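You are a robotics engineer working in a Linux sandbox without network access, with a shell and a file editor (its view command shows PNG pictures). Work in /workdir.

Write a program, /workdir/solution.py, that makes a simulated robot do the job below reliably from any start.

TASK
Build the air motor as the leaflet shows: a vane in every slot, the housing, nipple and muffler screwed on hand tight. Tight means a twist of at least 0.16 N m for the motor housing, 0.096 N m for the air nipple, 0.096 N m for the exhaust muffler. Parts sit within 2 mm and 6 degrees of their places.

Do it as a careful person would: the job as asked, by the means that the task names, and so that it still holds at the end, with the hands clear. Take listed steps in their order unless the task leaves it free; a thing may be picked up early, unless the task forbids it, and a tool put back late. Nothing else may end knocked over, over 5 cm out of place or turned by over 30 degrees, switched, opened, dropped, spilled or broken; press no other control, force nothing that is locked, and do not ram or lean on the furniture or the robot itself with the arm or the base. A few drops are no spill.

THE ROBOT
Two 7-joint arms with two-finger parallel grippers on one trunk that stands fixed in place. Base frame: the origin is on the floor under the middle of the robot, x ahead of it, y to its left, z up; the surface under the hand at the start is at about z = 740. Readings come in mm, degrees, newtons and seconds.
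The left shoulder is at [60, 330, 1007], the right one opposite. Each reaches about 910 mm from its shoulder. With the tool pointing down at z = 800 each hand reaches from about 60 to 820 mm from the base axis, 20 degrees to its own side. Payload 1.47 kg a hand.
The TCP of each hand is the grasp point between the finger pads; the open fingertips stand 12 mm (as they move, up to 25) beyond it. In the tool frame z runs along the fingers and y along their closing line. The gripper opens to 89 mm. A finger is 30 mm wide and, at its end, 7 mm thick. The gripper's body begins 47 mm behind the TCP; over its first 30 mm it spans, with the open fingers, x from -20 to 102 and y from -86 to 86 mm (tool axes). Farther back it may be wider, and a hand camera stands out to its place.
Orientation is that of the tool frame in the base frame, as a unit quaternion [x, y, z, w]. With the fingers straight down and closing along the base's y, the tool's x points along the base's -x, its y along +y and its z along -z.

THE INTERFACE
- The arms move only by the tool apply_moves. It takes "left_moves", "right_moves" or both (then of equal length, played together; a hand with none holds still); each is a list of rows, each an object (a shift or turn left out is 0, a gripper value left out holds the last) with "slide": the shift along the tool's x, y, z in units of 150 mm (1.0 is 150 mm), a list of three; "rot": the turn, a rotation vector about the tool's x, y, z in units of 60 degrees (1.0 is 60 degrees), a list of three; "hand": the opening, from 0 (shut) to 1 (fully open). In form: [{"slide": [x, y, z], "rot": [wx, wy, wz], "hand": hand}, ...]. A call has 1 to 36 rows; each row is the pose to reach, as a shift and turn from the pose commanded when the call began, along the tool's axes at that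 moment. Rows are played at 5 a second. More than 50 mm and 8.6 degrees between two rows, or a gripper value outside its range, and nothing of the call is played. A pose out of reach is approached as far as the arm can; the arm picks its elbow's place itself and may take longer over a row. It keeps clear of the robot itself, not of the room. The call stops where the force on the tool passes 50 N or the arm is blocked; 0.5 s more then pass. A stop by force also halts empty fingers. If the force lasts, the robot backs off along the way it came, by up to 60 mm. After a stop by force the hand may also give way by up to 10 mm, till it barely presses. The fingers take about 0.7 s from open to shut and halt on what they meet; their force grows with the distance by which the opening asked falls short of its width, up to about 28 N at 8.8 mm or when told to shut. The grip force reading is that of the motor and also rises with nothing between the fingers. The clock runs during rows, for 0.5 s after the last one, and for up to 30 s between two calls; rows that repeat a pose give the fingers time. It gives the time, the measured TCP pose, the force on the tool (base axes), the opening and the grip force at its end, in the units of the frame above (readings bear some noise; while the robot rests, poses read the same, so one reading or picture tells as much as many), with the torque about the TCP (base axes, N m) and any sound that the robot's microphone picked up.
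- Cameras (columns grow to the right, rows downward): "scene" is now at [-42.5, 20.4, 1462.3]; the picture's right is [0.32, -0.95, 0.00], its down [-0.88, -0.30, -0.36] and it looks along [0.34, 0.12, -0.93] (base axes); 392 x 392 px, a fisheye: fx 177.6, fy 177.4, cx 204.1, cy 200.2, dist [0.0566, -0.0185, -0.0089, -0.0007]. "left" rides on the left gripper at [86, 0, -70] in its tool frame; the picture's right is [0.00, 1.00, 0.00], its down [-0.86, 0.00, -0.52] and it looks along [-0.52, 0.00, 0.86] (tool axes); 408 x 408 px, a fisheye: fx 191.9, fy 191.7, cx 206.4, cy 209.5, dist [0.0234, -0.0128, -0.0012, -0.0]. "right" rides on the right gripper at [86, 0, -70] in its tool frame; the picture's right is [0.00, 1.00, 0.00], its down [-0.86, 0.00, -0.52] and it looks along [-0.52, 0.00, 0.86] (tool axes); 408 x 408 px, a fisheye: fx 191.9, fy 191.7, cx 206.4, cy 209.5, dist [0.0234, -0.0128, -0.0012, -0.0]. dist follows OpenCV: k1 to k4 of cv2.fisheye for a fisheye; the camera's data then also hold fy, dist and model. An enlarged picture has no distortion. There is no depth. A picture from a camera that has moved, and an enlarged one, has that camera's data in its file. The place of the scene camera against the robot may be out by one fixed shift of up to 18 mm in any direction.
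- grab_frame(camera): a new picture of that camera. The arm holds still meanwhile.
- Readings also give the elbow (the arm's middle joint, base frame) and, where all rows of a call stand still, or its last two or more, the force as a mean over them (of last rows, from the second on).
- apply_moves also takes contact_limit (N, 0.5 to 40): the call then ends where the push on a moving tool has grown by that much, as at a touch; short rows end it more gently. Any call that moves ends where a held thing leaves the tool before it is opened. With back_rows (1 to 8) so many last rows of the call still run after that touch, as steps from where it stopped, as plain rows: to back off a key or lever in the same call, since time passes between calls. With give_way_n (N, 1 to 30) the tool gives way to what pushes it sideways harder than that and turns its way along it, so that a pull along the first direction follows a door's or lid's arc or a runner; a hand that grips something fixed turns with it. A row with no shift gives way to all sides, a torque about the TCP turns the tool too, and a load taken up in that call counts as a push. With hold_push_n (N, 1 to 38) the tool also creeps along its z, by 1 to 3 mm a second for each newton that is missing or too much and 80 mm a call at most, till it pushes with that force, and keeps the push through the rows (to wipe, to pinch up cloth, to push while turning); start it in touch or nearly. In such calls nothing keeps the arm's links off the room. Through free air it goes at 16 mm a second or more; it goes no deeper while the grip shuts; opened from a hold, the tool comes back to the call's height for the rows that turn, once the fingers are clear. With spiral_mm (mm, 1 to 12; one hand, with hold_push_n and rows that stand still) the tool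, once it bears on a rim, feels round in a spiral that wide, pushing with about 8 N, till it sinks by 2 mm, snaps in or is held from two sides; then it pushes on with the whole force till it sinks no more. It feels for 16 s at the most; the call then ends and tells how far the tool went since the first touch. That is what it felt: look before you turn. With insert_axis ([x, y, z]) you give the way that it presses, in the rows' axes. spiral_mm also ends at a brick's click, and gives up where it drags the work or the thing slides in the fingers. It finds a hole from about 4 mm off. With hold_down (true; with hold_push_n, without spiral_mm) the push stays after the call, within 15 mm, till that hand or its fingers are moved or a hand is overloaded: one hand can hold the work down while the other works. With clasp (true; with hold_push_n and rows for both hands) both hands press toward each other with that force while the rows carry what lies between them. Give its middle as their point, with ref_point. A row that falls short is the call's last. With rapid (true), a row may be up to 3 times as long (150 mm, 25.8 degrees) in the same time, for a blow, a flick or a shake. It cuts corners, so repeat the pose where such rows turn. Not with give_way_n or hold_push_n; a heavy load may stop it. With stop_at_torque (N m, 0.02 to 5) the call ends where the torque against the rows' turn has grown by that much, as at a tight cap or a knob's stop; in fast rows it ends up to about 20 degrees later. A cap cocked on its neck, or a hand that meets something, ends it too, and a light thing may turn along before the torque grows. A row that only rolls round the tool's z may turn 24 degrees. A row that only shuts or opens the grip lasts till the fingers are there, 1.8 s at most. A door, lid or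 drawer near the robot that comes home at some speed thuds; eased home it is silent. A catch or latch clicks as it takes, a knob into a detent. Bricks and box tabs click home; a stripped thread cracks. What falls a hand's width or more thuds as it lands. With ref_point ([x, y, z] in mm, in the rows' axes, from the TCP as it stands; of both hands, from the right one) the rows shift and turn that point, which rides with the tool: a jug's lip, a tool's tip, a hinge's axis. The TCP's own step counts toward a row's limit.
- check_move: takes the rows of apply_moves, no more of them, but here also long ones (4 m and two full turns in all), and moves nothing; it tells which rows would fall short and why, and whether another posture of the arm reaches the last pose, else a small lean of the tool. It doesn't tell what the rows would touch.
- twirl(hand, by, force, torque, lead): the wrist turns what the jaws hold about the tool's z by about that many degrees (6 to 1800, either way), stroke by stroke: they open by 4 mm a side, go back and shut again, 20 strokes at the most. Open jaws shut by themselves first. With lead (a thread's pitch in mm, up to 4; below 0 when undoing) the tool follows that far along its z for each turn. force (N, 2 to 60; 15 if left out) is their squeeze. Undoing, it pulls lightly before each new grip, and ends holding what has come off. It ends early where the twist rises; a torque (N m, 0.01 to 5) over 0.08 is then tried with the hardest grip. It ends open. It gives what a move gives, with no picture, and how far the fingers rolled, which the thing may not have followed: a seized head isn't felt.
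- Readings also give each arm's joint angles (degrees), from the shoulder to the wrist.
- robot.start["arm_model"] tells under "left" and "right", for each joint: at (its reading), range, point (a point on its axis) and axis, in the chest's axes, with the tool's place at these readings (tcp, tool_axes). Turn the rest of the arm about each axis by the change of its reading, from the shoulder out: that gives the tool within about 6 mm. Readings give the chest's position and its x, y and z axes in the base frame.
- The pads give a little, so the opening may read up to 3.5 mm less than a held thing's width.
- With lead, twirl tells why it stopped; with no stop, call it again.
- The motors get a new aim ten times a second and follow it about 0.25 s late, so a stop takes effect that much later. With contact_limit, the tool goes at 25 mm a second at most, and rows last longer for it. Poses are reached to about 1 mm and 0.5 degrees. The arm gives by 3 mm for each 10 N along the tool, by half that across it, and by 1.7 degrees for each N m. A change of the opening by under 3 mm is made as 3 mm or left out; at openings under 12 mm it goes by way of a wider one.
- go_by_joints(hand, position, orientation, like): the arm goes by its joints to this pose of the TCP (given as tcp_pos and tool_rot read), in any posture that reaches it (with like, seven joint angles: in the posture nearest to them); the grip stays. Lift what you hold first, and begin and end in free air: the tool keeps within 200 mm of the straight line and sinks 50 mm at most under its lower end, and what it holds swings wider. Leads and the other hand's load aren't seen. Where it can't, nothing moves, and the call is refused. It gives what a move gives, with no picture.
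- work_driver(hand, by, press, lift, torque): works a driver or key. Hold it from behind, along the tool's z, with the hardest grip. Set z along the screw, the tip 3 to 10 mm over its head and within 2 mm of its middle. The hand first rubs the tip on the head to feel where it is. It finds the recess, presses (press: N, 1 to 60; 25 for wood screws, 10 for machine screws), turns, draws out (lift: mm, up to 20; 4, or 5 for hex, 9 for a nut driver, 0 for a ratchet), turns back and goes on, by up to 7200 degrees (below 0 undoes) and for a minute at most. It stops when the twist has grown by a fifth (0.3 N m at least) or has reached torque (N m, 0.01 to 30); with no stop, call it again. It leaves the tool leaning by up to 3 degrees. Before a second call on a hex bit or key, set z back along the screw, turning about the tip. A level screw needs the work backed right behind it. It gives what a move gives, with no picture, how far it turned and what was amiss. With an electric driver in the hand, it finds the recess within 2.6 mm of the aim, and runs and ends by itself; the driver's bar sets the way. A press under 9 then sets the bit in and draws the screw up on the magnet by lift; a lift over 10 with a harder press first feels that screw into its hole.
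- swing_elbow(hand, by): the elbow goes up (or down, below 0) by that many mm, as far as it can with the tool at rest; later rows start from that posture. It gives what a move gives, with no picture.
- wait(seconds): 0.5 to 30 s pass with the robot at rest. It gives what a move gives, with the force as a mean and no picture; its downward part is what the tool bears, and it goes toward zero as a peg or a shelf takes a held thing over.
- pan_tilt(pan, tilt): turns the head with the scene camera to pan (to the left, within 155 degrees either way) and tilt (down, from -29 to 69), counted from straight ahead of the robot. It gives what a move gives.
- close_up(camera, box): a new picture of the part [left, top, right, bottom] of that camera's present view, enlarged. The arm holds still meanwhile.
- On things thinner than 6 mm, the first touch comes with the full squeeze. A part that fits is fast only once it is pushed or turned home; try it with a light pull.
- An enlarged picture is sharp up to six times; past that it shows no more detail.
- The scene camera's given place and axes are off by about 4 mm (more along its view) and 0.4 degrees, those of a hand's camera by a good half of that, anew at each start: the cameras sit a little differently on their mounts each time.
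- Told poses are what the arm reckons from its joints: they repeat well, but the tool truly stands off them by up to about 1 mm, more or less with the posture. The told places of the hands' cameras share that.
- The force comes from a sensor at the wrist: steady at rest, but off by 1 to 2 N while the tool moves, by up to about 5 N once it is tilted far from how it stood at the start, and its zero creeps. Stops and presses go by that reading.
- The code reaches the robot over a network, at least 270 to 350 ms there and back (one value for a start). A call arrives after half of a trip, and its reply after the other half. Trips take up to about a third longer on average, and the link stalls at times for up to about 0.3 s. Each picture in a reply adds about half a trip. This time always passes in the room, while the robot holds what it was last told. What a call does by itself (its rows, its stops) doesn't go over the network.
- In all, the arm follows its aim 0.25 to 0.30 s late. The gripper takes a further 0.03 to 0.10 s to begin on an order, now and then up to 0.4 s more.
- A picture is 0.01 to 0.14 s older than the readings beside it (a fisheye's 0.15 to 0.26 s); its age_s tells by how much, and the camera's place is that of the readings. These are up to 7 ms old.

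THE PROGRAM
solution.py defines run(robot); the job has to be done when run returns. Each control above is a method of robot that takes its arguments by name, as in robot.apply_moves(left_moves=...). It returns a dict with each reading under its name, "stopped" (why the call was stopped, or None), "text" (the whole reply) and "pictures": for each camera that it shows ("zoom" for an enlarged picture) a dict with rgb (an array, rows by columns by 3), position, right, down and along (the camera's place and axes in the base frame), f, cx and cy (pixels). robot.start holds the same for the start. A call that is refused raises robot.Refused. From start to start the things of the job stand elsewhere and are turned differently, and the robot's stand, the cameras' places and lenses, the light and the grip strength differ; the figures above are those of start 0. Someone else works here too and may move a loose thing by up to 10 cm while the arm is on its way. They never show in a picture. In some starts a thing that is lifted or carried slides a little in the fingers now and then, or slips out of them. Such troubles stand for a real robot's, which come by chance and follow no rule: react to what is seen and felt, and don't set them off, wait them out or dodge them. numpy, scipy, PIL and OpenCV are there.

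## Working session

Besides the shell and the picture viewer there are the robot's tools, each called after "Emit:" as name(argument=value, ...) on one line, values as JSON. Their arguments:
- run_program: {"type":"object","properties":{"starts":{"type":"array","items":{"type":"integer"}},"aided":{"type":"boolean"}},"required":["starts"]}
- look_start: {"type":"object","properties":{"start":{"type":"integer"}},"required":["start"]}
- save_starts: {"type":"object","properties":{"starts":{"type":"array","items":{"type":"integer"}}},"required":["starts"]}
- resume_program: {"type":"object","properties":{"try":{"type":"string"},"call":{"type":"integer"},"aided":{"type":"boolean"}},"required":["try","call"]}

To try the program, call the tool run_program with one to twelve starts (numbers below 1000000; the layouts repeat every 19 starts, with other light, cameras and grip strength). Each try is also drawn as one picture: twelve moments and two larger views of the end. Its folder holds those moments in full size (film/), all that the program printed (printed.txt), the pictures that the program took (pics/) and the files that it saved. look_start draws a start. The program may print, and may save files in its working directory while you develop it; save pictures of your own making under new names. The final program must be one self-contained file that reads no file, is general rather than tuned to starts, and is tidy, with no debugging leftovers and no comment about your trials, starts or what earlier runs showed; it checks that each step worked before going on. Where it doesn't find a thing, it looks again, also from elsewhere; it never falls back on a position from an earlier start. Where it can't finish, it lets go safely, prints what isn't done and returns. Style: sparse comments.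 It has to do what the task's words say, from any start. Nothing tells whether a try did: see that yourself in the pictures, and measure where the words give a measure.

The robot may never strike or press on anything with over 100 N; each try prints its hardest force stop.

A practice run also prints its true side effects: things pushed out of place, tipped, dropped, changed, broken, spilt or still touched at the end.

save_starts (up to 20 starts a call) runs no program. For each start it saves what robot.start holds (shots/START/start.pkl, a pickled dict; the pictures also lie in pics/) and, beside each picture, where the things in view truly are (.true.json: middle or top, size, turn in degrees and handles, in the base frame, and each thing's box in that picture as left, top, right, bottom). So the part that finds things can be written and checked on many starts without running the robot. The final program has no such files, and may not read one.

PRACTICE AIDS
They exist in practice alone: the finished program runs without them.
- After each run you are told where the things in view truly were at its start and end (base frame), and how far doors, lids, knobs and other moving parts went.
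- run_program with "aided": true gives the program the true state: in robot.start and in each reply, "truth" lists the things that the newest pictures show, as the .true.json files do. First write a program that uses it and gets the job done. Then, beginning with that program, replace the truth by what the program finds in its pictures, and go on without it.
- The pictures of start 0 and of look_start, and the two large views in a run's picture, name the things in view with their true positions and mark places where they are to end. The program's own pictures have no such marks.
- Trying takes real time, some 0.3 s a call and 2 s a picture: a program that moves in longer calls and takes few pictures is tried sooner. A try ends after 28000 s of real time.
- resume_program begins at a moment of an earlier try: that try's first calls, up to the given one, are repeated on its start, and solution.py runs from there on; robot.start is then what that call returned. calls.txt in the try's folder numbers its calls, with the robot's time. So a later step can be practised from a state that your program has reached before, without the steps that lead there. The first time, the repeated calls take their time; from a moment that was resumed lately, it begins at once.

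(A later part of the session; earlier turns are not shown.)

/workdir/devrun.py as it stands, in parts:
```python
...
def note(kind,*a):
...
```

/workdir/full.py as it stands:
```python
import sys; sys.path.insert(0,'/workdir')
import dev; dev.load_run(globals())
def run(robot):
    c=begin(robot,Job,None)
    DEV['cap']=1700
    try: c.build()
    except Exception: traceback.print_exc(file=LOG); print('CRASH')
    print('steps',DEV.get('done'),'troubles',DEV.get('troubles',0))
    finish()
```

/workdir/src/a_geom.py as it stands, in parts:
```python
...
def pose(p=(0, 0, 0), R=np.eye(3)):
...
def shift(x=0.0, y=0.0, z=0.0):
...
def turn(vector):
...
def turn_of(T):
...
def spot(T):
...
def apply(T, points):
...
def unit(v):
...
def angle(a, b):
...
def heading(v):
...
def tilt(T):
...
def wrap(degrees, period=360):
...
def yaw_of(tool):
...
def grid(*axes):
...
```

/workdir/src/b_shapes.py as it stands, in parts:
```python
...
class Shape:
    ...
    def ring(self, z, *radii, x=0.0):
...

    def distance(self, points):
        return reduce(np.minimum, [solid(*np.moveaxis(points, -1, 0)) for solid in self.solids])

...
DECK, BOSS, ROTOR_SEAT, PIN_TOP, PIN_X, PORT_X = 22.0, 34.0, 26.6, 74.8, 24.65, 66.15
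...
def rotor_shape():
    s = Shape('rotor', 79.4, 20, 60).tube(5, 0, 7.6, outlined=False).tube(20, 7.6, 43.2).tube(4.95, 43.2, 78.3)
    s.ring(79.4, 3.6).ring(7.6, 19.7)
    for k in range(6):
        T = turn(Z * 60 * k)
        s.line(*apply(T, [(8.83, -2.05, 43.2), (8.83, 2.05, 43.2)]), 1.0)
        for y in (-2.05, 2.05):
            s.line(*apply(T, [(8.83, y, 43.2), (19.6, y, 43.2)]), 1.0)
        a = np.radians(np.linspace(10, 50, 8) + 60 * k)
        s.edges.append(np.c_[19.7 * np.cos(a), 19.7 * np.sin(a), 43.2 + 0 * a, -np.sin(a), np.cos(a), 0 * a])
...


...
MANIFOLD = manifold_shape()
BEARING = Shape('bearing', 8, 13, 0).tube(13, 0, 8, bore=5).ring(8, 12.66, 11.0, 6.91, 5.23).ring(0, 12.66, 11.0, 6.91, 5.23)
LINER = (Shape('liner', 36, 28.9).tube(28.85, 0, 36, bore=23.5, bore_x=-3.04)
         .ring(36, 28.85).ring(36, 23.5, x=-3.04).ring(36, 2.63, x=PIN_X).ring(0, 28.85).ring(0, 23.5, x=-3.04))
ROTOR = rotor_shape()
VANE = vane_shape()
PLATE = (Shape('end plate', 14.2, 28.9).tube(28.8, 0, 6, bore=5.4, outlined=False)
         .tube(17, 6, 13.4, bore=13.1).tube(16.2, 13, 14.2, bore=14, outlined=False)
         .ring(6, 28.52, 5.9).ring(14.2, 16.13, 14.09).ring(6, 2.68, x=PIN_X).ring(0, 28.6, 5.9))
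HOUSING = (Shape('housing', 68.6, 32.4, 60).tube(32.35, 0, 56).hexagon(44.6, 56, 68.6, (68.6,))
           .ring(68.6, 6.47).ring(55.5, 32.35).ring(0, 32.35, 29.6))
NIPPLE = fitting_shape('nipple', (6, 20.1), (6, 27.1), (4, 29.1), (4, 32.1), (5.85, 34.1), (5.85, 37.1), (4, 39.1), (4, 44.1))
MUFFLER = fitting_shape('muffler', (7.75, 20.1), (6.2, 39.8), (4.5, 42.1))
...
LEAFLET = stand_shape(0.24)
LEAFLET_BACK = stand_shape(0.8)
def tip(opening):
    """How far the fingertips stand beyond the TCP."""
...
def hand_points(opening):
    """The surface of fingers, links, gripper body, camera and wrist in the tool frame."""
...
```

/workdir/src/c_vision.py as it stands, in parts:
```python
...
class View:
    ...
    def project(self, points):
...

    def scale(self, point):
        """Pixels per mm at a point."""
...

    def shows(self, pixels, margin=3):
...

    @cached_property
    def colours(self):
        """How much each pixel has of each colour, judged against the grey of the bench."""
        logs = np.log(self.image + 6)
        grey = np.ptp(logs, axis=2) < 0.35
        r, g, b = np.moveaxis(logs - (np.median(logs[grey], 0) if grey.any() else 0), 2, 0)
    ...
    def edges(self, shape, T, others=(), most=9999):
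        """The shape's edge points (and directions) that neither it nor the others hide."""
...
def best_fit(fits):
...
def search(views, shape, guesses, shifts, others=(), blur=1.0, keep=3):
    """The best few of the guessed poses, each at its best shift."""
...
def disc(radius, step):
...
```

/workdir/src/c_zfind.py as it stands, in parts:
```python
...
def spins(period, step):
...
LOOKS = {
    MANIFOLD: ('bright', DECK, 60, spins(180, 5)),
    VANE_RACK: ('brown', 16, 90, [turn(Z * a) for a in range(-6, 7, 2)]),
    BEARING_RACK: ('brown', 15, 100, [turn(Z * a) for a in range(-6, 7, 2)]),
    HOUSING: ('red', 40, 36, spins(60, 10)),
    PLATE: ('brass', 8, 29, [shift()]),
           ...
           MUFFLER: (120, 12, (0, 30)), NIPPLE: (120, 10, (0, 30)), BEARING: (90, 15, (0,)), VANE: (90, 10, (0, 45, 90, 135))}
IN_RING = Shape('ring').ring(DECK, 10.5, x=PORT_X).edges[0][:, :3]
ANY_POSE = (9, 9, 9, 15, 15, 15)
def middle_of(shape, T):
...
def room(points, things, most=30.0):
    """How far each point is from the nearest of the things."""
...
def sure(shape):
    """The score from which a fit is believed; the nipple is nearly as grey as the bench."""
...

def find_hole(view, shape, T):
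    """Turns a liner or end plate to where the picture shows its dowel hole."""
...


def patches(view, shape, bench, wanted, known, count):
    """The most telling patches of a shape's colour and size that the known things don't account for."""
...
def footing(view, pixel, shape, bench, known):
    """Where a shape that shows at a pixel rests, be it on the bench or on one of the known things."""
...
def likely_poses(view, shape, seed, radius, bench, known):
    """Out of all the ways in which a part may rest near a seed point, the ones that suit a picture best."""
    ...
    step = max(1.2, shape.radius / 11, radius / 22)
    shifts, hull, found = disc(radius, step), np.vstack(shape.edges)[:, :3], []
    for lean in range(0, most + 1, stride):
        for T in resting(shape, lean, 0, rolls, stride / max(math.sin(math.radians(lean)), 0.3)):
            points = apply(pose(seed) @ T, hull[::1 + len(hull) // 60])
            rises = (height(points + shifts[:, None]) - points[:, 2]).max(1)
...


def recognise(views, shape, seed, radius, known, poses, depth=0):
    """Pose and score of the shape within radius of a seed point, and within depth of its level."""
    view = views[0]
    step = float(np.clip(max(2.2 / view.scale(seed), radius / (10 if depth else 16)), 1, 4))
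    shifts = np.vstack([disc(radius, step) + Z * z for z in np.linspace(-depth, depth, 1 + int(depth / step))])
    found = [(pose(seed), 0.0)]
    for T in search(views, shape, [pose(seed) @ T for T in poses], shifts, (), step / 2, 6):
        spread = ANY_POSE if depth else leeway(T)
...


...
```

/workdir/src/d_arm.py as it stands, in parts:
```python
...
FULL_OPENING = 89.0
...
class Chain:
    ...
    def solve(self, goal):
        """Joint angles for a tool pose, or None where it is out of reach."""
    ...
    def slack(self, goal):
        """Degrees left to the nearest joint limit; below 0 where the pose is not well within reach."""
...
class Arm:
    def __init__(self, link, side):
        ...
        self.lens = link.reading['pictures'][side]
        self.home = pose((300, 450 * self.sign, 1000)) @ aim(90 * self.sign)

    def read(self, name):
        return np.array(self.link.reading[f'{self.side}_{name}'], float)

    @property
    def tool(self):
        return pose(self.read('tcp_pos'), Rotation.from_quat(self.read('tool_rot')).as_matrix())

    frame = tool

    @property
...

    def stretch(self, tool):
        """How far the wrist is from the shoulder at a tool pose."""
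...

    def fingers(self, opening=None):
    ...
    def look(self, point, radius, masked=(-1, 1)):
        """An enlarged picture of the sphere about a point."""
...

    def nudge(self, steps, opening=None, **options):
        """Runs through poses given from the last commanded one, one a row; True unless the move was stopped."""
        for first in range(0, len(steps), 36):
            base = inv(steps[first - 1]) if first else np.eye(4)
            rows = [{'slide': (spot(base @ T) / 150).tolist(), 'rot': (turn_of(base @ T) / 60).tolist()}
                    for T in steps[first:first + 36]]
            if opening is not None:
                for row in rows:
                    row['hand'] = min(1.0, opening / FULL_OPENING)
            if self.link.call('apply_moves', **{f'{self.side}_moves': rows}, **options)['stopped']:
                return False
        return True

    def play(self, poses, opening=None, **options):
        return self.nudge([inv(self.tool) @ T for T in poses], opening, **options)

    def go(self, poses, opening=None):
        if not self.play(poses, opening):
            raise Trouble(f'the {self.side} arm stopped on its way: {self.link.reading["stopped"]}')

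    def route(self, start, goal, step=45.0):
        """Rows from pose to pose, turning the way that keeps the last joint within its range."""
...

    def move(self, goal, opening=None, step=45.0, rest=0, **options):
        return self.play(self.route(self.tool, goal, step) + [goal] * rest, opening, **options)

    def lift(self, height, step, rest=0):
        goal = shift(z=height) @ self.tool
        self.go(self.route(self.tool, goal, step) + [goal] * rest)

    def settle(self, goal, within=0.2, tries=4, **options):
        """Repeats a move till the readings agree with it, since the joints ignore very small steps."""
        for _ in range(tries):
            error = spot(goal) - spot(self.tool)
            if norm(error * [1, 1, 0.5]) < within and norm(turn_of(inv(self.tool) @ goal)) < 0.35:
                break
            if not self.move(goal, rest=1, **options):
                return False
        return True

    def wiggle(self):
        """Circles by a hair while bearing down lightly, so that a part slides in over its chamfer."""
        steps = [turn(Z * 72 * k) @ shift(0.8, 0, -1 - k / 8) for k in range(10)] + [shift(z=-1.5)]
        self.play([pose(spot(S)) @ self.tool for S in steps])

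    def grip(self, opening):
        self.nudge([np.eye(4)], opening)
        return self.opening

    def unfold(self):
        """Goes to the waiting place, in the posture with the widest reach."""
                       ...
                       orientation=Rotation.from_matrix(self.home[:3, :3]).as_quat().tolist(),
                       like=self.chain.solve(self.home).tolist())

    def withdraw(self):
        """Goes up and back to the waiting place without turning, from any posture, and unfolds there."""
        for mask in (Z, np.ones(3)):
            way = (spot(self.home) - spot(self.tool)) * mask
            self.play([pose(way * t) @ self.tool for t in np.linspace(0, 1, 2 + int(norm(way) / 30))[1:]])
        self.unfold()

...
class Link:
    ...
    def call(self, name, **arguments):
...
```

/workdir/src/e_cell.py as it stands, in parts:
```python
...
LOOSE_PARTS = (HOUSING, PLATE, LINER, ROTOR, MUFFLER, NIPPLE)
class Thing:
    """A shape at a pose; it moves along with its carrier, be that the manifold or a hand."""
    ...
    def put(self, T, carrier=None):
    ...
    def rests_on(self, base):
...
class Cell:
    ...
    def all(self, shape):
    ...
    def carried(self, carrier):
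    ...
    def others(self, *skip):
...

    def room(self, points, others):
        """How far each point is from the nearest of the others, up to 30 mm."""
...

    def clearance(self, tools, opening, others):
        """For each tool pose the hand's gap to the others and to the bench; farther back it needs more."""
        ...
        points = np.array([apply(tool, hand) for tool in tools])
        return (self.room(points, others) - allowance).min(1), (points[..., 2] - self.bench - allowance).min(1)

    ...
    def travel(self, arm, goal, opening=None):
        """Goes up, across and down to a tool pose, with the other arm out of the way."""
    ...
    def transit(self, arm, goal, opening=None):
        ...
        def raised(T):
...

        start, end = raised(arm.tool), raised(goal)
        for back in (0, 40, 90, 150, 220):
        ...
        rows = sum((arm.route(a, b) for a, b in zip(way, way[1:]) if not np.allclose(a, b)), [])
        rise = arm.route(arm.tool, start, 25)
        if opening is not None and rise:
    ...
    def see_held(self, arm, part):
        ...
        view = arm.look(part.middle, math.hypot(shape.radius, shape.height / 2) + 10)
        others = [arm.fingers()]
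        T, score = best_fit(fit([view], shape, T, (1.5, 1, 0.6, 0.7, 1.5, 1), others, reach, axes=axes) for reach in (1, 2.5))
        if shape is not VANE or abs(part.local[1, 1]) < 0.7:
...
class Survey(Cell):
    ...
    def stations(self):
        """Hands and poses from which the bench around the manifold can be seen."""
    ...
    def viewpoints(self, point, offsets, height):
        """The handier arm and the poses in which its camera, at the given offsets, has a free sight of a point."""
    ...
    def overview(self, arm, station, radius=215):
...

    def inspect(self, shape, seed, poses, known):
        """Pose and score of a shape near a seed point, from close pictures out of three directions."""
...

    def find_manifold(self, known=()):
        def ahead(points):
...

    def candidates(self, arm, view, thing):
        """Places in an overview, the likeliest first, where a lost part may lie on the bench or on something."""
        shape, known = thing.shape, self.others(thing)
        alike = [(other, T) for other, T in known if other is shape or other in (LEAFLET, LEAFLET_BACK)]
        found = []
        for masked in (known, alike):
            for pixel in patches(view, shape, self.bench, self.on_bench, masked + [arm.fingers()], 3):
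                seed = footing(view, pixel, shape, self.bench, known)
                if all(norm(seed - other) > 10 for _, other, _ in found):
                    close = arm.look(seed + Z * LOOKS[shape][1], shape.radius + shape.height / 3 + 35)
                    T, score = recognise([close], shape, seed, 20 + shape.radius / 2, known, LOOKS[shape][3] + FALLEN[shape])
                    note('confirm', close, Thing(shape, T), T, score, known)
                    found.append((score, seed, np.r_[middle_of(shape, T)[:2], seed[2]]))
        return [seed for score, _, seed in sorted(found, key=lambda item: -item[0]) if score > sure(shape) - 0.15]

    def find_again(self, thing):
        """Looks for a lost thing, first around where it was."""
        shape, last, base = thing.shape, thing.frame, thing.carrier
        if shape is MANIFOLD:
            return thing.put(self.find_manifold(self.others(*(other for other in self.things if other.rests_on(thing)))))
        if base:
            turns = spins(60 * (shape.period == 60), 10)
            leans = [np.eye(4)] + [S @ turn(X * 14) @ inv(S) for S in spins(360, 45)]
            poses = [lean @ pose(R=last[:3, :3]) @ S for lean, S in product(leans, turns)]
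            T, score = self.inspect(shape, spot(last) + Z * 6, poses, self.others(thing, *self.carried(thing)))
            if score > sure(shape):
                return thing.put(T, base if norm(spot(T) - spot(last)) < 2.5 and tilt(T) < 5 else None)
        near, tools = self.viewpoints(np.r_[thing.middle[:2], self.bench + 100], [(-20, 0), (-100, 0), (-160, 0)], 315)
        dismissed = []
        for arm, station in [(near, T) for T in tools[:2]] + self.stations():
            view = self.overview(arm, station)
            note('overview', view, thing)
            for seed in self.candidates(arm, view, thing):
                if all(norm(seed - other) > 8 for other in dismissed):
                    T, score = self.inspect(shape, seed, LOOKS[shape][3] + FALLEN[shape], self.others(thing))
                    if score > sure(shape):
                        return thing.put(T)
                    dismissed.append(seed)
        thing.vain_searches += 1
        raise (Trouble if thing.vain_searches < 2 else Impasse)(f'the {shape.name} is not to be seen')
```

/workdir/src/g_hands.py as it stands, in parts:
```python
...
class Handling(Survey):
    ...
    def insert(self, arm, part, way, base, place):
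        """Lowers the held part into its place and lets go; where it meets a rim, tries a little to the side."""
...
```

```bash
cd /workdir && cp solution.py old/exp_flatvane.py && cp full.py solution.py && python3 - <<'E'
import re
p='src/d_arm.py'; s=open(p).read()
s=s.replace("""        self.home = pose((300, 450 * self.sign, 1000)) @ aim(90 * self.sign)
""","""        self.home = pose((300, 450 * self.sign, 1000)) @ aim(90 * self.sign)
        self.aimed, self.asked = self.tool, FULL_OPENING
""")
s=s.replace("""    def stretch(self, tool):""","""    @property
    def empty(self):
        \"\"\"Whether the fingers have come as far as they were asked to.\"\"\"
        return self.opening < self.asked + 0.4

    def stretch(self, tool):""")
a=s.index("    def nudge(self"); b=s.index("    def go(self")
s=s[:a]+'''    def nudge(self, steps, opening=None, **options):
        """Runs through poses given from the last commanded one, one a row; True unless the move was stopped."""
        hand = {} if opening is None else {'hand': min(1.0, opening / FULL_OPENING)}
        self.asked = self.asked if opening is None else opening
        for first in range(0, len(steps), 36):
            base = inv(steps[first - 1]) if first else np.eye(4)
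            rows = [{'slide': (spot(base @ T) / 150).tolist(), 'rot': (turn_of(base @ T) / 60).tolist(), **hand}
                    for T in steps[first:first + 36]]
            if self.link.call('apply_moves', **{f'{self.side}_moves': rows}, **options)['stopped']:
                self.aimed = self.tool
                return False
        miss = inv(self.aimed @ steps[-1]) @ self.tool
        share = 0.35 if norm(spot(miss)) < 1.5 and norm(turn_of(miss)) < 1 else 1
        self.aimed = self.aimed @ steps[-1] @ pose(share * spot(miss)) @ turn(share * turn_of(miss))
        return True

    def play(self, poses, opening=None, **options):
        return self.nudge([inv(self.aimed) @ T for T in poses], opening, **options)

'''+s[b:]
a=s.index("    def move(self"); b=s.index("    def unfold(self")
s=s[:a]+'''    def move(self, goal, opening=None, step=45.0, rest=0, **options):
        return self.play(self.route(self.aimed, goal, step) + [goal] * rest, opening, **options)

    def lift(self, height, step, rest=0):
        goal = shift(z=height) @ self.aimed
        self.go(self.route(self.aimed, goal, step) + [goal] * rest)

    def settle(self, goal, **options):
        """Repeats a move that has missed, by way of a detour since the joints ignore very small steps."""
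        for _ in range(2):
            if norm((spot(goal) - spot(self.tool)) * [1, 1, 0.7]) > 0.7 or norm(turn_of(inv(self.tool) @ goal)) > 0.6:
                self.play(self.route(self.aimed, shift(z=2) @ goal, 10) + [goal] * 2, **options)

    def touch(self, depth, force=4):
        """Goes down slowly till the hand meets something; False where it doesn't."""
        return not self.play([shift(z=-z) @ self.aimed for z in np.arange(1, depth + 0.5)], contact_limit=force)

    def wiggle(self):
        """Circles by a hair while bearing down lightly, so that a part slides in over its chamfer."""
        steps = [turn(Z * 90 * k) @ shift(1, 0, -1 - k / 7) for k in range(8)] + [shift(z=-1.5)]
        self.play([pose(spot(S)) @ self.aimed for S in steps])

    def grip(self, opening):
        self.nudge([np.eye(4)], opening)
        return self.opening

'''+s[b:]
s=s.replace("""                       like=self.chain.solve(self.home).tolist())
""","""                       like=self.chain.solve(self.home).tolist())
        self.aimed = self.tool
""")
s=s.replace("""            way = (spot(self.home) - spot(self.tool)) * mask
            self.play([pose(way * t) @ self.tool for t in""","""            way = (spot(self.home) - spot(self.aimed)) * mask
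            self.play([pose(way * t) @ self.aimed for t in""")
open(p,'w').write(s)

p='src/b_shapes.py'; s=open(p).read()
s=s.replace("s.ring(79.4, 3.6).ring(7.6, 19.7)","s.ring(79.4, 3.6).ring(7.6, 19.7).ring(0, 4.2)")
open(p,'w').write(s)
E
grep -n "aimed\|\.tool" src/d_arm.py | head -50; cat fake.py
```

```text
19:        self.tool = chest @ pose(model['tcp'], np.array(model['tool_axes']).T)
30:        return T @ self.tool, np.array(points), np.array(axes)
64:        self.aimed, self.asked = self.tool, FULL_OPENING
89:        return fingers_shape(round(self.opening if opening is None else opening)), self.tool
93:        Q = apply(inv(self.tool @ self.mount), point)
100:        fingers = [apply(self.tool, hand[(hand[:, 2] > -22) & (hand[:, 1] * k > 0)]) for k in masked]
101:        return View(reply['pictures']['zoom'], self.tool @ self.mount, fingers)
105:        tool = self.tool
122:                self.aimed = self.tool
124:        miss = inv(self.aimed @ steps[-1]) @ self.tool
126:        self.aimed = self.aimed @ steps[-1] @ pose(share * spot(miss)) @ turn(share * turn_of(miss))
130:        return self.nudge([inv(self.aimed) @ T for T in poses], opening, **options)
150:        return self.play(self.route(self.aimed, goal, step) + [goal] * rest, opening, **options)
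153:        goal = shift(z=height) @ self.aimed
154:        self.go(self.route(self.aimed, goal, step) + [goal] * rest)
159:            if norm((spot(goal) - spot(self.tool)) * [1, 1, 0.7]) > 0.7 or norm(turn_of(inv(self.tool) @ goal)) > 0.6:
160:                self.play(self.route(self.aimed, shift(z=2) @ goal, 10) + [goal] * 2, **options)
164:        return not self.play([shift(z=-z) @ self.aimed for z in np.arange(1, depth + 0.5)], contact_limit=force)
169:        self.play([pose(spot(S)) @ self.aimed for S in steps])
180:        self.aimed = self.tool
185:            way = (spot(self.home) - spot(self.aimed)) * mask
186:            self.play([pose(way * t) @ self.aimed for t in np.linspace(0, 1, 2 + int(norm(way) / 30))[1:]])
190:        return norm(spot(self.tool) - spot(goal)) < 6 and norm(turn_of(inv(self.tool) @ goal)) < 4
"""offline cell built from the truth"""
import dev; dev.load(globals())
from layouts import truth
LAY={0:(670,-20),1:(520,-70),2:(620,-20),3:(720,-70),4:(570,130),5:(570,130),6:(570,30),7:(620,130),8:(520,30),9:(620,-70),10:(670,130),11:(570,80),12:(520,-20),13:(620,30),14:(520,80),16:(520,80),15:(620,80),17:(620,-20),18:(670,80)}
ST=dict(enumerate([(150,1),(76,3),(120,-10),(148,2),(82,-8),(69,6),(136,-16),(138,-1),(102,6),(152,-10),(124,1),(144,3),(121,-7),(101,-10),(94,8),(146,-2),(96,8),(85,0),(138,-6)]))
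class R: pass
def cell_of(s,cls=None):
    r=R(); r.start=pickle.load(open(f'/workdir/shots/{s}/start.pkl','rb')); c=(cls or Cell)(r); x,y=LAY[s]
    c.centre=np.array([x,y,740.]); c.things=[Thing(MANIFOLD,shift(x,y,740)@turn(Z*90)),Thing(LEAFLET,shift(x+ST[s][0],y+240,740)@turn(Z*ST[s][1])),Thing(LEAFLET_BACK,shift(x+106,y-240,740))]
    for rack,T in((VANE_RACK,shift(x-110,y+245,740)),(BEARING_RACK,shift(x+10,y-255.5,740))):
        r_=Thing(rack,T); c.things+=[r_]+[Thing(sh,T@p,r_) for sh,p in RACK_PLACES[rack]]
    N={'motor housing':HOUSING,'end plate':PLATE,'cylinder liner':LINER,'exhaust muffler':MUFFLER,'slotted rotor':ROTOR,'air nipple':NIPPLE}
    for t in truth(s):
        sh=N.get(t['name'])
        if sh and not c.all(sh):
            if t['tilt']<5: T=shift(*t['centre'][:2],740)@turn(Z*(t['yaw']+180))
            else: T=shift(*t['centre'][:2],740+(37.6 if sh is ROTOR else 8.5))@turn(Z*t['yaw'])@turn(X*t['tilt'])@shift(z=-sh.height/2)
            c.things.append(Thing(sh,T))
    return c
```

```bash
cd /workdir && grep -h "=====\|touch\|press\|grip\|lift\|full" runs/028_start36/log.txt runs/028_start55/log.txt | cut -c1-170 | head -60; cut -c1-170 runs/027_start17/log.txt | grep -v "see\|STATE" | head -50
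```

```text
[23 39s] grip off [ 0.01  0.01 -0.05] [-0.2 -0.3 -0.4] F [ 0.1  0.  -0.2] 2.9 
[27 49s] ========= 4 (45, 0, 0, 6, 7)
[50 88s] touch [-0.05 -0.07  3.32] [-0.18  0.53 -0.23] [-0.7 -0.2 -0.2] 20.0
[51 89s] press [ 0.15 -0.27  3.32] [-1.   0.5  3.1]
[53 92s] grip 6.4 0.0 [-0.05 -0.17  3.62] [0.  0.5 3.2] None
[54 94s] lift 6.4 0.0 None
[59 100s] ========= 9 (45, 0, 0, 0, 7)
[68 115s] touch [ 1.21 -0.27  3.32] [-0.36  0.32 -0.02] [-0.6  0.5  0.3] 19.6
[70 117s] grip 7.2 0.0 [0.11 0.33 3.82] [0.4 0.2 1.4] None
[71 119s] lift 7.2 0.0 None
[76 126s] ========= 5 (45, 0, 0, 6, 0)
[81 135s] touch [ 0.79 -0.7   3.32] [-0.36  0.54 -0.05] [-0.2  0.   0. ] 20.0
[82 136s] press [0.99 0.3  3.02] [0.  0.8 3.6]
[83 138s] grip 0.0 21.2 [ 0.49 -0.1   3.12] [0.  0.3 2.8] None
[84 140s] lift 0.0 21.5 None
[89 146s] ========= 6 (30, 0, 0, 6, 7)
[94 156s] touch [-0.3  -0.29  1.22] [-0.    0.06 -0.01] [-0.4  0.2  0.5] 20.0
[95 158s] press [-0.2  -0.29  1.12] [-1.8  1.3  4.4]
[97 161s] grip 10.4 14.4 [-0.5  -1.19  0.82] [-0.9 -0.7  4.1] None
[98 163s] lift 10.4 14.4 None
[101 167s] full 10.4 None
[20 34s] grip off [-0.26  0.72  0.57] [0.2 0.3 0.1] F [ 0.4  0.3 -0.3] 3.2 
[24 43s] ========= 7 (0, 0, 90, 6, 32)
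[44 79s] touch [ 0.41  0.79 -1.76] [0.23 0.11 0.17] [0.  0.2 0.5] 45.6
[45 80s] press [ 0.61 -0.11 -2.16] [-0.8  0.6  3.5]
[47 83s] grip 34.0 6.2 [ 0.91 -1.51  0.84] [-2.7 -0.6  9.1] None
[48 85s] lift 31.2 0.0 stopped in row 4 (left hand): the held thing left the tool; the commanded pose is now the measured one
[51 88s] full 0.0 None
[55 93s] ========= 10 (0, -13, 0, 12, 4)
[64 110s] touch [-0.37  0.51 -0.61] [ 0.32 -0.33 -0.04] [ 0.  -0.1  0.3] 19.6
[65 112s] press [ 0.13  0.41 -0.71] [-3.   2.6  7.9]
[67 114s] grip 10.4 22.7 [-0.27 -0.69 -1.01] [-1.9  0.7  5.5] None
[68 116s] lift 3.2 0.0 stopped in row 4 (left hand): the held thing left the tool; the commanded pose is now the measured one
[71 119s] full 0.0 None
[75 124s] ========= 12 (15, 0, 0, 6, 7)
[80 134s] touch [-0.05  0.63 -0.11] [ 0.29 -0.36  0.05] [0.  0.  0.3] 20.0
[81 135s] press [ 0.15  0.63 -0.21] [-1.2  1.3  3.8]
[83 138s] grip 10.4 15.6 [-0.15 -0.27 -0.31] [-1.3 -0.3  3.8] None
[84 140s] lift 10.4 14.5 None
[87 143s] full 10.4 None
[91 148s] ========= 11 (60, 0, 0, 6, 7)
[97 159s] touch [ 6.05 -4.65 18.93] [-2.88 -0.35 -0.47] [ 0.2 -0.5 -0.1] 20.0
[98 160s] press [ 7.05 -4.65 17.93] [-0.5 -0.8  2.5]
[100 163s] grip 6.4 0.1 [ 6.95 -4.55 17.73] [-0.8  0.7  3.7] None
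[101 165s] lift 6.4 0.0 None
[24 38s] confirm housing 0.80 [515.27 -135.75 740.01] h22.0 z(0.0,-0.0) d [0. 0. 0.] r [0. 0. 0.]
[25 38s] confirm muffler 0.57 [401.03 -286.63 750.14] h52.4 z(45.2,-34.8) d [0. 0. 0.] r [0. 0. 0.]
[36 60s] confirm nipple 0.30 [508.28 -302.72 748.34] h-169.2 z(-10.7,56.3) d [0. 0. 0.] r [-0. -0. -0.]
[37 60s] confirm nipple 0.14 [377.49 -507.48 748.42] h179.1 z(0.9,57.3) d [0. 0. 0.] r [-0. -0. -0.]
[41 68s] confirm rotor 0.73 [448.71 -8.47 740.00] h13.8 z(-0.0,-0.1) d [0. 0. 0.] r [-0.  0. -0.]
[42 68s] confirm nipple 0.45 [508.25 -300.89 748.25] h-169.6 z(-10.4,56.3) d [0. 0. 0.] r [-0. -0.  0.]
[56 98s] confirm end plate 0.93 [651.73 324.89 740.04] h-155.3 z(-0.0,-0.1) d [0. 0. 0.] r [-0. -0.  0.]
[57 98s] confirm liner 0.71 [402.55 129.91 739.99] h134.8 z(-0.0,-0.0) d [0. 0. 0.] r [ 0. -0.  0.]
[57 98s] ======== drop [491.43 49.74 748.00] h20.0 z(0.0,0.0)
[57 98s] plan vane left [501.98 136.48 796.03] h180.0 z(0.0,-0.0) [482.97 46.66 800.14] h-160.0 z(0.0,0.0)
[66 114s] down off [0.31 0.   0.16] [0.  0.2 0.3] F [ 0.1  0.  -0.4] 
[69 118s] grip off [ 0.41 -0.1  -1.04] [0.  0.2 0.3] F [ 0.   0.3 -0.1] 2.7 
[77 133s] confirm vane 0.77 [502.30 20.17 741.11] h-159.6 z(-17.9,46.4) d [0. 0. 0.] r [ 0. -0.  0.]
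[78 133s] confirm vane 0.00 [499.05 262.88 754.00] h0.0 z(0.0,0.0) d [0. 0. 0.] r [0. 0. 0.]
[79 133s] confirm vane 0.00 [500.96 291.54 754.00] h0.0 z(0.0,0.0) d [0. 0. 0.] r [0. 0. 0.]
[88 146s] [([510.0, 315.0, 762.0], 0), ([510.0, 279.0, 762.0], 0), ([510.0, 243.0, 762.0], 0), ([510.0, 207.0, 762.0], 0), ([510.0, 171.0, 762.0], 0), ([497.0, 32.0, 741.
[88 146s] plan vane left [493.12 44.39 765.46] h109.4 z(1.1,0.7) [493.12 44.39 765.46] h109.4 z(1.1,0.7)
[93 163s] down off [ 1.03 -0.64  0.12] [-0.   0.  -0.2] F [ 0.2 -0.3  0.2] 
[96 167s] touch off [ 0.03 -0.44  0.42] [-0.  -0.4  0.2] F [0.2 0.3 0.3] stopped in row 6 (left hand): the force on the tool changed by as much as was asked; the commande
[97 169s] grip off [ 0.13 -0.74  1.92] [-0.2 -0.2  0.2] F [-0.5  0.1  3.2] 0.0 
[97 169s] TROUBLE the fingers missed the vane
[98 170s] ======== drop [491.43 -10.26 748.00] h100.0 z(0.0,0.0)
[98 170s] plan vane left [493.31 43.07 765.67] h109.2 z(1.0,-0.3) [493.31 43.07 765.67] h109.2 z(1.0,-0.3)
[101 174s] TROUBLE the vane has moved
[102 176s] ======== drop [491.43 89.74 748.00] h-40.0 z(0.0,0.0)
[102 176s] plan vane left [501.93 46.09 765.60] h108.2 z(2.3,-0.1) [501.93 46.09 765.60] h108.2 z(2.3,-0.1)
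[107 184s] down off [ 0.16 -0.62  0.4 ] [0.  0.2 0.1] F [0.5 0.2 0. ] 
[110 189s] touch off [0.06 0.18 0.7 ] [ 0.1 -0.3  0.1] F [0.3 0.  0.5] stopped in row 9 (left hand): the force on the tool changed by as much as was asked; the commanded 
[111 190s] grip off [ 0.26 -0.22  1.9 ] [ 0.  -0.4  0.1] F [ 0.9 -0.1  2.6] 0.0 
[111 190s] TROUBLE the fingers missed the vane
```

```bash
cd /workdir && python3 - <<'E'
p='src/d_arm.py'; s=open(p).read()
s=s.replace("self.opening < self.asked + 0.4","self.opening < self.asked + 1")
open(p,'w').write(s)

p='src/c_zfind.py'; s=open(p).read()
s=s.replace('''def recognise(views, shape, seed, radius, known, poses, depth=0):
    """Pose and score of the shape within radius of a seed point, and within depth of its level."""
    view = views[0]
    step = float(np.clip(max(2.2 / view.scale(seed), radius / (10 if depth else 16)), 1, 4))
    shifts = np.vstack([disc(radius, step) + Z * z for z in np.linspace(-depth, depth, 1 + int(depth / step))])
    found = [(pose(seed), 0.0)]
    for T in search(views, shape, [pose(seed) @ T for T in poses], shifts, (), step / 2, 6):''','''def recognise(views, shape, poses, radius, known, depth=0):
    """Pose and score of the shape within radius of one of the poses, and within depth of its level."""
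    view = views[0]
    step = float(np.clip(max(2.2 / view.scale(spot(poses[0])), radius / (10 if depth else 16)), 1, 4))
    shifts = np.vstack([disc(radius, step) + Z * z for z in np.linspace(-depth, depth, 1 + int(depth / step))])
    found = [(poses[0], 0.0)]
    for T in search(views, shape, poses, shifts, (), step / 2, 6):''')
s=s.replace("shifts, hull, found = disc(radius, step), np.vstack(shape.edges)[:, :3], []","shifts, found = disc(radius, step), [(-1, pose(seed))]")
s=s.replace("hull[::1 + len(hull) // 60]","shape.hull[::1 + len(shape.hull) // 60]")
s=s.replace('''def find_hole(view''','''def levelled(T, bench):
    """A pose that was seen nearly upright, or nearly on the bench as well, made exactly so."""
    x, y, z = spot(T)
    return shift(x, y, bench if abs(z - bench) < 1.5 else z) @ turn(Z * heading(T[:3, 0])) if tilt(T) < 3.5 else T


def find_hole(view''')
open(p,'w').write(s)

p='src/b_shapes.py'; s=open(p).read()
s=s.replace('''    def distance(self, points):''','''    @cached_property
    def hull(self):
        return np.vstack(self.edges)[:, :3]

    def distance(self, points):''')
open(p,'w').write(s)

p='src/c_zfind.py'; s=open(p).read()
s=s.replace("x=PORT_X).edges[0][:, :3]","x=PORT_X).hull")
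open(p,'w').write(s)

p='src/e_cell.py'; s=open(p).read()
a=s.index("    def room(self"); b=s.index("    def clearance(")
s=s[:a]+s[b:]
s=s.replace("self.room(","room(")
s=s.replace("start, end = raised(arm.tool), raised(goal)","start, end = raised(arm.aimed), raised(goal)")
s=s.replace("rise = arm.route(arm.tool, start, 25)","rise = arm.route(arm.aimed, start, 25)")
s=s.replace("        others = [arm.fingers()]\n        T, score = best_fit(fit([view], shape, T, (1.5","        others = [] if shape is VANE else [arm.fingers()]\n        T, score = best_fit(fit([view], shape, T, (1.5")
a=s.index("    def inspect(self"); b=s.index("    def find_manifold(")
s=s[:a]+'''    def walk_round(self, shape, T):
        """Brings a camera to up to three places apart, each with a free sight of a shape's top."""
        top = np.r_[middle_of(shape, T)[:2], apply(T, shape.hull)[:, 2].max()]
        arm, tools = self.viewpoints(top, grid((60, 0, -60, -120), (-60, 0, 60)), 215)
        tools.sort(key=lambda tool: norm(spot(tool @ arm.mount) - top))
        visited = []
        for _ in tools[:3]:
            visited.append(max(tools, key=lambda tool: min([norm(spot(tool) - spot(S)) for S in visited] + [115])))
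            self.travel(arm, visited[-1], None if self.carried(arm) else FULL_OPENING)
            yield arm

    def inspect(self, shape, poses, known, anyhow=False):
        """Pose and score of a shape near one of the poses, or lying anyhow there, from close pictures."""
        middle, radius = middle_of(shape, poses[0]), 14 + shape.radius / 5
        views = [arm.look(middle, shape.radius + shape.height / 3 + 25) for arm in self.walk_round(shape, poses[0])]
        if len(views) < 2:
            return poses[0], 0.0
        found = [recognise(views, shape, poses, radius, known, 12)]
        for view in views if anyhow else ():
            found.append(recognise(views, shape, likely_poses(view, shape, middle, radius, self.bench, known), 4, known, 4))
        T, score = best_fit(found)
        note('inspect', views, Thing(shape, poses[0]), T, score, known)
        return levelled(T, self.bench), score

    def pick_out(self, arm, view, shape, known, wanted=None, count=3):
        """The pose of a shape that rests on the bench in an overview; None where it isn't seen."""
        def under(point):
            return [shift(*point[:2], self.bench) @ T for T in LOOKS[shape][3]]

        station, beside = arm.tool, known + [arm.fingers()]
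        for pixel in patches(view, shape, self.bench, wanted or self.on_bench, beside, count):
            seed = footing(view, pixel, shape, self.bench, ())
            T, score = recognise([view], shape, under(seed), 6 + 0.7 * min(shape.radius, 90), beside)
            if shape in LOOSE_PARTS and score > (0.1 if shape is NIPPLE else 0.25):
                close = arm.look(middle_of(shape, T), shape.radius + shape.height / 3 + 25)
                T, score = recognise([close], shape, under(middle_of(shape, T)), 22, beside)
                note('confirm', close, Thing(shape, T), T, score, beside)
                if sure(shape) - 0.05 < score < sure(shape) + 0.12:
                    T, score = self.inspect(shape, under(middle_of(shape, T)), known)
                    if score <= sure(shape):
                        self.travel(arm, station)
            if score > sure(shape):
                return T
        return None

'''+s[b:]
a=s.index("    def candidates(")
s=s[:a]+'''    def candidates(self, arm, view, thing):
        """The likeliest poses of a lost part, from closer pictures of where it was and of patches of its colour."""
        shape, known = thing.shape, self.others(thing)
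        alike = [(other, T) for other, T in known if other is shape or other in (LEAFLET, LEAFLET_BACK)]
        pixels = [pixel for masked in (known, alike)
                  for pixel in patches(view, shape, self.bench, self.on_bench, masked + [arm.fingers()], 3)]
        seeds = sorted((footing(view, pixel, shape, self.bench, known) for pixel in pixels),
                       key=lambda seed: norm((seed - thing.middle)[:2]))
        below = np.r_[thing.middle[:2], self.bench]
        if view.shows(view.project(below), 30):
            seeds.insert(1, below)
        found, radius = [], 26 + shape.radius / 2
        for k, seed in enumerate(seeds):
            if all(norm((seed - other)[:2]) > 12 for other in seeds[:k]) and all(score < 0.75 for _, score in found):
                close = arm.look(seed + Z * LOOKS[shape][1], radius + shape.radius + shape.height / 3)
                found.append(recognise([close], shape, likely_poses(close, shape, seed, radius, self.bench, known), 4, known, 4))
                note('confirm', close, Thing(shape, pose(seed)), *found[-1], known)
        return [T for T, score in sorted(found, key=lambda item: -item[1])[:2] if score > sure(shape) - 0.12]

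    def find_again(self, thing):
        """Looks for a lost thing, first around where it was."""
        shape, last, base, known = thing.shape, thing.frame, thing.carrier, self.others(thing, *self.carried(thing))
        if shape is MANIFOLD:
            return thing.put(self.find_manifold(self.others(*(other for other in self.things if other.rests_on(thing)))))
        if base:
            leans = [np.eye(4)] + [S @ turn(X * 14) @ inv(S) for S in spins(360, 45)]
            poses = [pose(spot(last) + Z * z) @ lean @ pose(R=last[:3, :3]) @ S
                     for z, lean, S in product((6, 30), leans, spins(60 * (shape.period == 60), 10))]
            T, score = self.inspect(shape, poses, known, True)
            if score > sure(shape):
                return thing.put(T, base if norm(spot(T) - spot(last)) < 2.5 and tilt(T) < 5 else None)
        near, tools = self.viewpoints(np.r_[thing.middle[:2], self.bench + 110], [(-20, 0), (-100, 0), (-160, 0)], 315)
        dismissed = []
        for arm, station in [(near, T) for T in tools[:2]] + self.stations():
            view = self.overview(arm, station)
            note('overview', view, thing)
            for guess in self.candidates(arm, view, thing):
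                if all(norm(middle_of(shape, guess) - other) > 8 for other in dismissed):
                    T, score = self.inspect(shape, [guess], known, True)
                    if score > sure(shape):
                        return thing.put(T)
                    dismissed.append(middle_of(shape, guess))
        thing.vain_searches += 1
        raise (Trouble if thing.vain_searches < 2 else Impasse)(f'the {shape.name} is not to be seen')
'''
open(p,'w').write(s)
E
cat > src/f_plan.py <<'E'


# ---------------------------------------------------------------- choosing a hand and a grasp

# A low grasp has so little to hold that the fingertips go down till they touch what the part lies on.
Grasp = namedtuple('Grasp', 'tool width opening cost low', defaults=(False,))
Plan = namedtuple('Plan', 'arm start grasp goal')

# Upright parts: the height of the fingertips on the part, its width there, and the opening to come down with.
HOLDS = {BEARING: (4, 26, 36), LINER: (16, 57.7, 70), ROTOR: (54, 9.9, 24), VANE: (27.5, 3, 14),
         PLATE: (7.5, 34, 46), HOUSING: (41, 64.7, 78), NIPPLE: (23, 12, 24), MUFFLER: (24, 14.5, 26)}
# Round parts that have fallen over: where along them they can be gripped, and their width there.
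SIDE_HOLDS = {BEARING: [(4, 26)], LINER: [(18, 57.7), (30, 57.7)], ROTOR: [(28, 40), (68, 9.9)], PLATE: [(3, 57.6)],
              HOUSING: [(42, 64.7), (16, 64.7)], NIPPLE: [(14.5, 19)], MUFFLER: [(14.5, 19)]}
FITTINGS = (NIPPLE, MUFFLER)
LEANS = {0: 0, 15: 8, -15: 8, 30: 20, -30: 20}
STEEP_LEANS = {30: 0, 37: 0, 45: 2, 53: 5, 60: 8}
CORNER = 11.5


def pinch(point, width, spin, pitch=0.0, along=0.0):
    """Tool pose that has a point between the pads, 5 mm behind their tips and at the given tool x."""
    return pose(point) @ aim(spin, pitch) @ shift(x=-along, z=5 - tip(width))


def lowered(tool, width, level):
    """A tool pose shifted along z till the lowest point of the fingers is at a level."""
    hand = hand_points(round(width))
    return shift(z=level - apply(tool, hand[hand[:, 2] > 0])[:, 2].min()) @ tool


def twins(shape, T):
    """The poses that a part could just as well be said to have."""
    if shape in (VANE, LINER, BEARING):
        return [S for S in (T, T @ shift(z=shape.height) @ turn(X * 180)) if tilt(S) < 125]
    return [T]


def stands(shape, T):
    return min(map(tilt, twins(shape, T))) < (35 if shape is ROTOR else 8)


def lies_level(shape, T):
    return shape in FITTINGS and 84 < tilt(T) < 102


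def upright_grasps(shape):
    level, width, opening = HOLDS[shape]
    for spin, (pitch, cost) in product(range(0, 360, 180 if shape is VANE else 15), LEANS.items()):
        sides = {-9: 0, 9: 12} if shape is VANE else {9 * np.sign(pitch) * (shape is PLATE): 0}
        for along, extra in sides.items() if shape is not BEARING or not pitch else ():
            yield Grasp(pinch(Z * (level + 5), width, spin, pitch, along), width, opening, cost + extra)


def end_grasps(shape, T):
    """Grasps of a lying round part by its two ends."""
    up = unit(T[2, :3] * [1, 1, 0])
    middle = pose(Z * shape.height / 2, np.c_[np.cross(Z, up), Z, up])
    for spin, along, (pitch, cost) in product((0, 180), (0, -9, 9), LEANS.items()) if abs(tilt(T) - 90) < 13 else ():
        yield Grasp(middle @ pinch((0, 0, 0), shape.height, spin, pitch, along), shape.height,
                    min(FULL_OPENING, shape.height + 10), 20 + cost + abs(along))


def tumbled_grasps(shape, T):
    """Grasps across a round part that lies anyhow, at any lean and as deep as may be."""
    for (level, width), lean, k, along, depth in product(SIDE_HOLDS[shape], range(-60, 61, 15), (-1, 1),
                                                         (0, -CORNER, CORNER), (3, 0, -2.5)):
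        tool = pinch(Z * level, width, heading(T[2, :3]) + 90 + 90 * k, k * (tilt(T) - lean), along) @ shift(z=depth)
        hand = hand_points(round(width + 10))
        if all(shape.distance(apply(pose(T[2, :3] * z) @ tool, hand)).min() > 2 for z in (0, 15)):
            yield Grasp(tool, width, width + 10, abs(lean) / 10 + abs(along) + 2 * (3 - depth) ** 2)
    yield from end_grasps(shape, T)


def fitting_grasps(shape, T):
    """Grasps of a lying fitting by its round top, leaning so that it can be stood up, by its hexagon and by its ends."""
    up, top = heading(T[2, :3]), 11.3 if shape is NIPPLE else 14.5
    grasps = list(end_grasps(shape, T))
    for (lean, cost), k in product(STEEP_LEANS.items(), (-1, 1)):
        level = 18.5 + 3.5 / math.cos(math.radians(lean)) + (21 - top) * math.tan(math.radians(lean))
        grasps.append(Grasp(pinch(Z * level, top, up + 90 + 90 * k, k * lean, -CORNER * k), top, 26, cost))
    for z, k in product((15, 23, 7, 29, 0), (-1, 1)):
        grasps.append(Grasp(pinch(Z * z, 19, up + 90 + 90 * k, k * 90), 19, 26, abs(z - 15) / 3 - 5))
    floor = apply(T, Z * 14.5)[2] - 8.55
    return [grasp._replace(tool=inv(T) @ lowered(T @ grasp.tool, grasp.width, floor + 1.3)) for grasp in grasps]


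def vane_grasps(T):
    """Grasps across a fallen vane with a corner of the leaning fingers; those at its top end can stand it up."""
    k = int(abs(T[2, 1]) > abs(T[2, 0]))
    up, width = np.eye(3)[k] * np.sign(T[2, k]), (3, 10)[k]
    underside = pose(Z * VANE.height / 2 - up * (5, 1.5)[k], np.c_[Z, np.cross(up, Z), up])
    for x, lean, side, gap in product((12, 2, -10), (15, 30, 45, 53), (-1, 1), (10, 6)):
        tool = lowered(pinch(X * x, width, 90 + 90 * side, side * lean, side * CORNER), width + gap, 1.3)
        yield Grasp(underside @ tool, width, max(13, width + gap), abs(lean - 40) / 3 + 20 - 2 * gap, True)


def grasps_of(shape, T):
    if stands(shape, T) or shape is VANE and tilt(T) < 25:
        return upright_grasps(shape)
    if shape is VANE:
        return vane_grasps(T)
    return fitting_grasps(shape, T) if lies_level(shape, T) else tumbled_grasps(shape, T)


class Planner:
    """Rates tool poses for the things as they stand now."""

    def __init__(self, cell, *skip):
        self.cell, self.others, self.memory = cell, cell.others(*skip), {}

    def remember(self, rate, tool, detail):
        key = rate.__name__, (np.round(tool * [20, 20, 20, 2]) + 0.0).tobytes(), detail
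        if key not in self.memory:
            self.memory[key] = rate(tool, detail)
        return self.memory[key]

    def tightness(self, tool, opening):
        if angle(tool[:3, 2], -Z) > 65:
            return math.inf
        gaps, floor = self.cell.clearance([shift(z=z) @ tool for z in (0, 7, 25, 55, 85)], opening, self.others)
        return 40 / gaps[1:].min() if min(gaps.min(), floor[0]) > 0.7 else math.inf

    def reaches(self, tool, arm):
        return all(arm.chain.slack(shift(z=z) @ tool) > 6 for z in (0, 55))

    def best(self, options, arms=None):
        """The cheapest of the options (cost, [(tool, opening), ...], result) that some arm can work through."""
        rated = []
        for cost, stops, result in options:
            for tool, opening in stops:
                cost += self.remember(self.tightness, tool, opening) if cost < math.inf else 0
            if cost < math.inf:
                cost += abs(wrap(yaw_of(stops[0][0]) - yaw_of(stops[-1][0]))) / 90
                rated += [(cost + sum(arm.stretch(tool) for tool, _ in stops) / 80, arm, stops, result)
                          for arm in arms or self.cell.arms if arms or not self.cell.carried(arm)]
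        for _, arm, stops, result in sorted(rated, key=lambda item: item[0]):
            if all(self.remember(self.reaches, tool, arm) for tool, _ in stops):
                return arm, result
        return None, None

    def carry(self, shape, T, goals):
        """A plan to take a shape from a pose to one of the goals (pose, cost), or None."""
        arm, choice = self.best(
            (grasp.cost + cost, [(start @ grasp.tool, grasp.opening), (goal @ grasp.tool, grasp.width + 8)], (start, grasp, goal))
            for start in twins(shape, T) for grasp in grasps_of(shape, start) for goal, cost in goals)
        return arm and Plan(arm, *choice)
E
```

```text
(no output)
```

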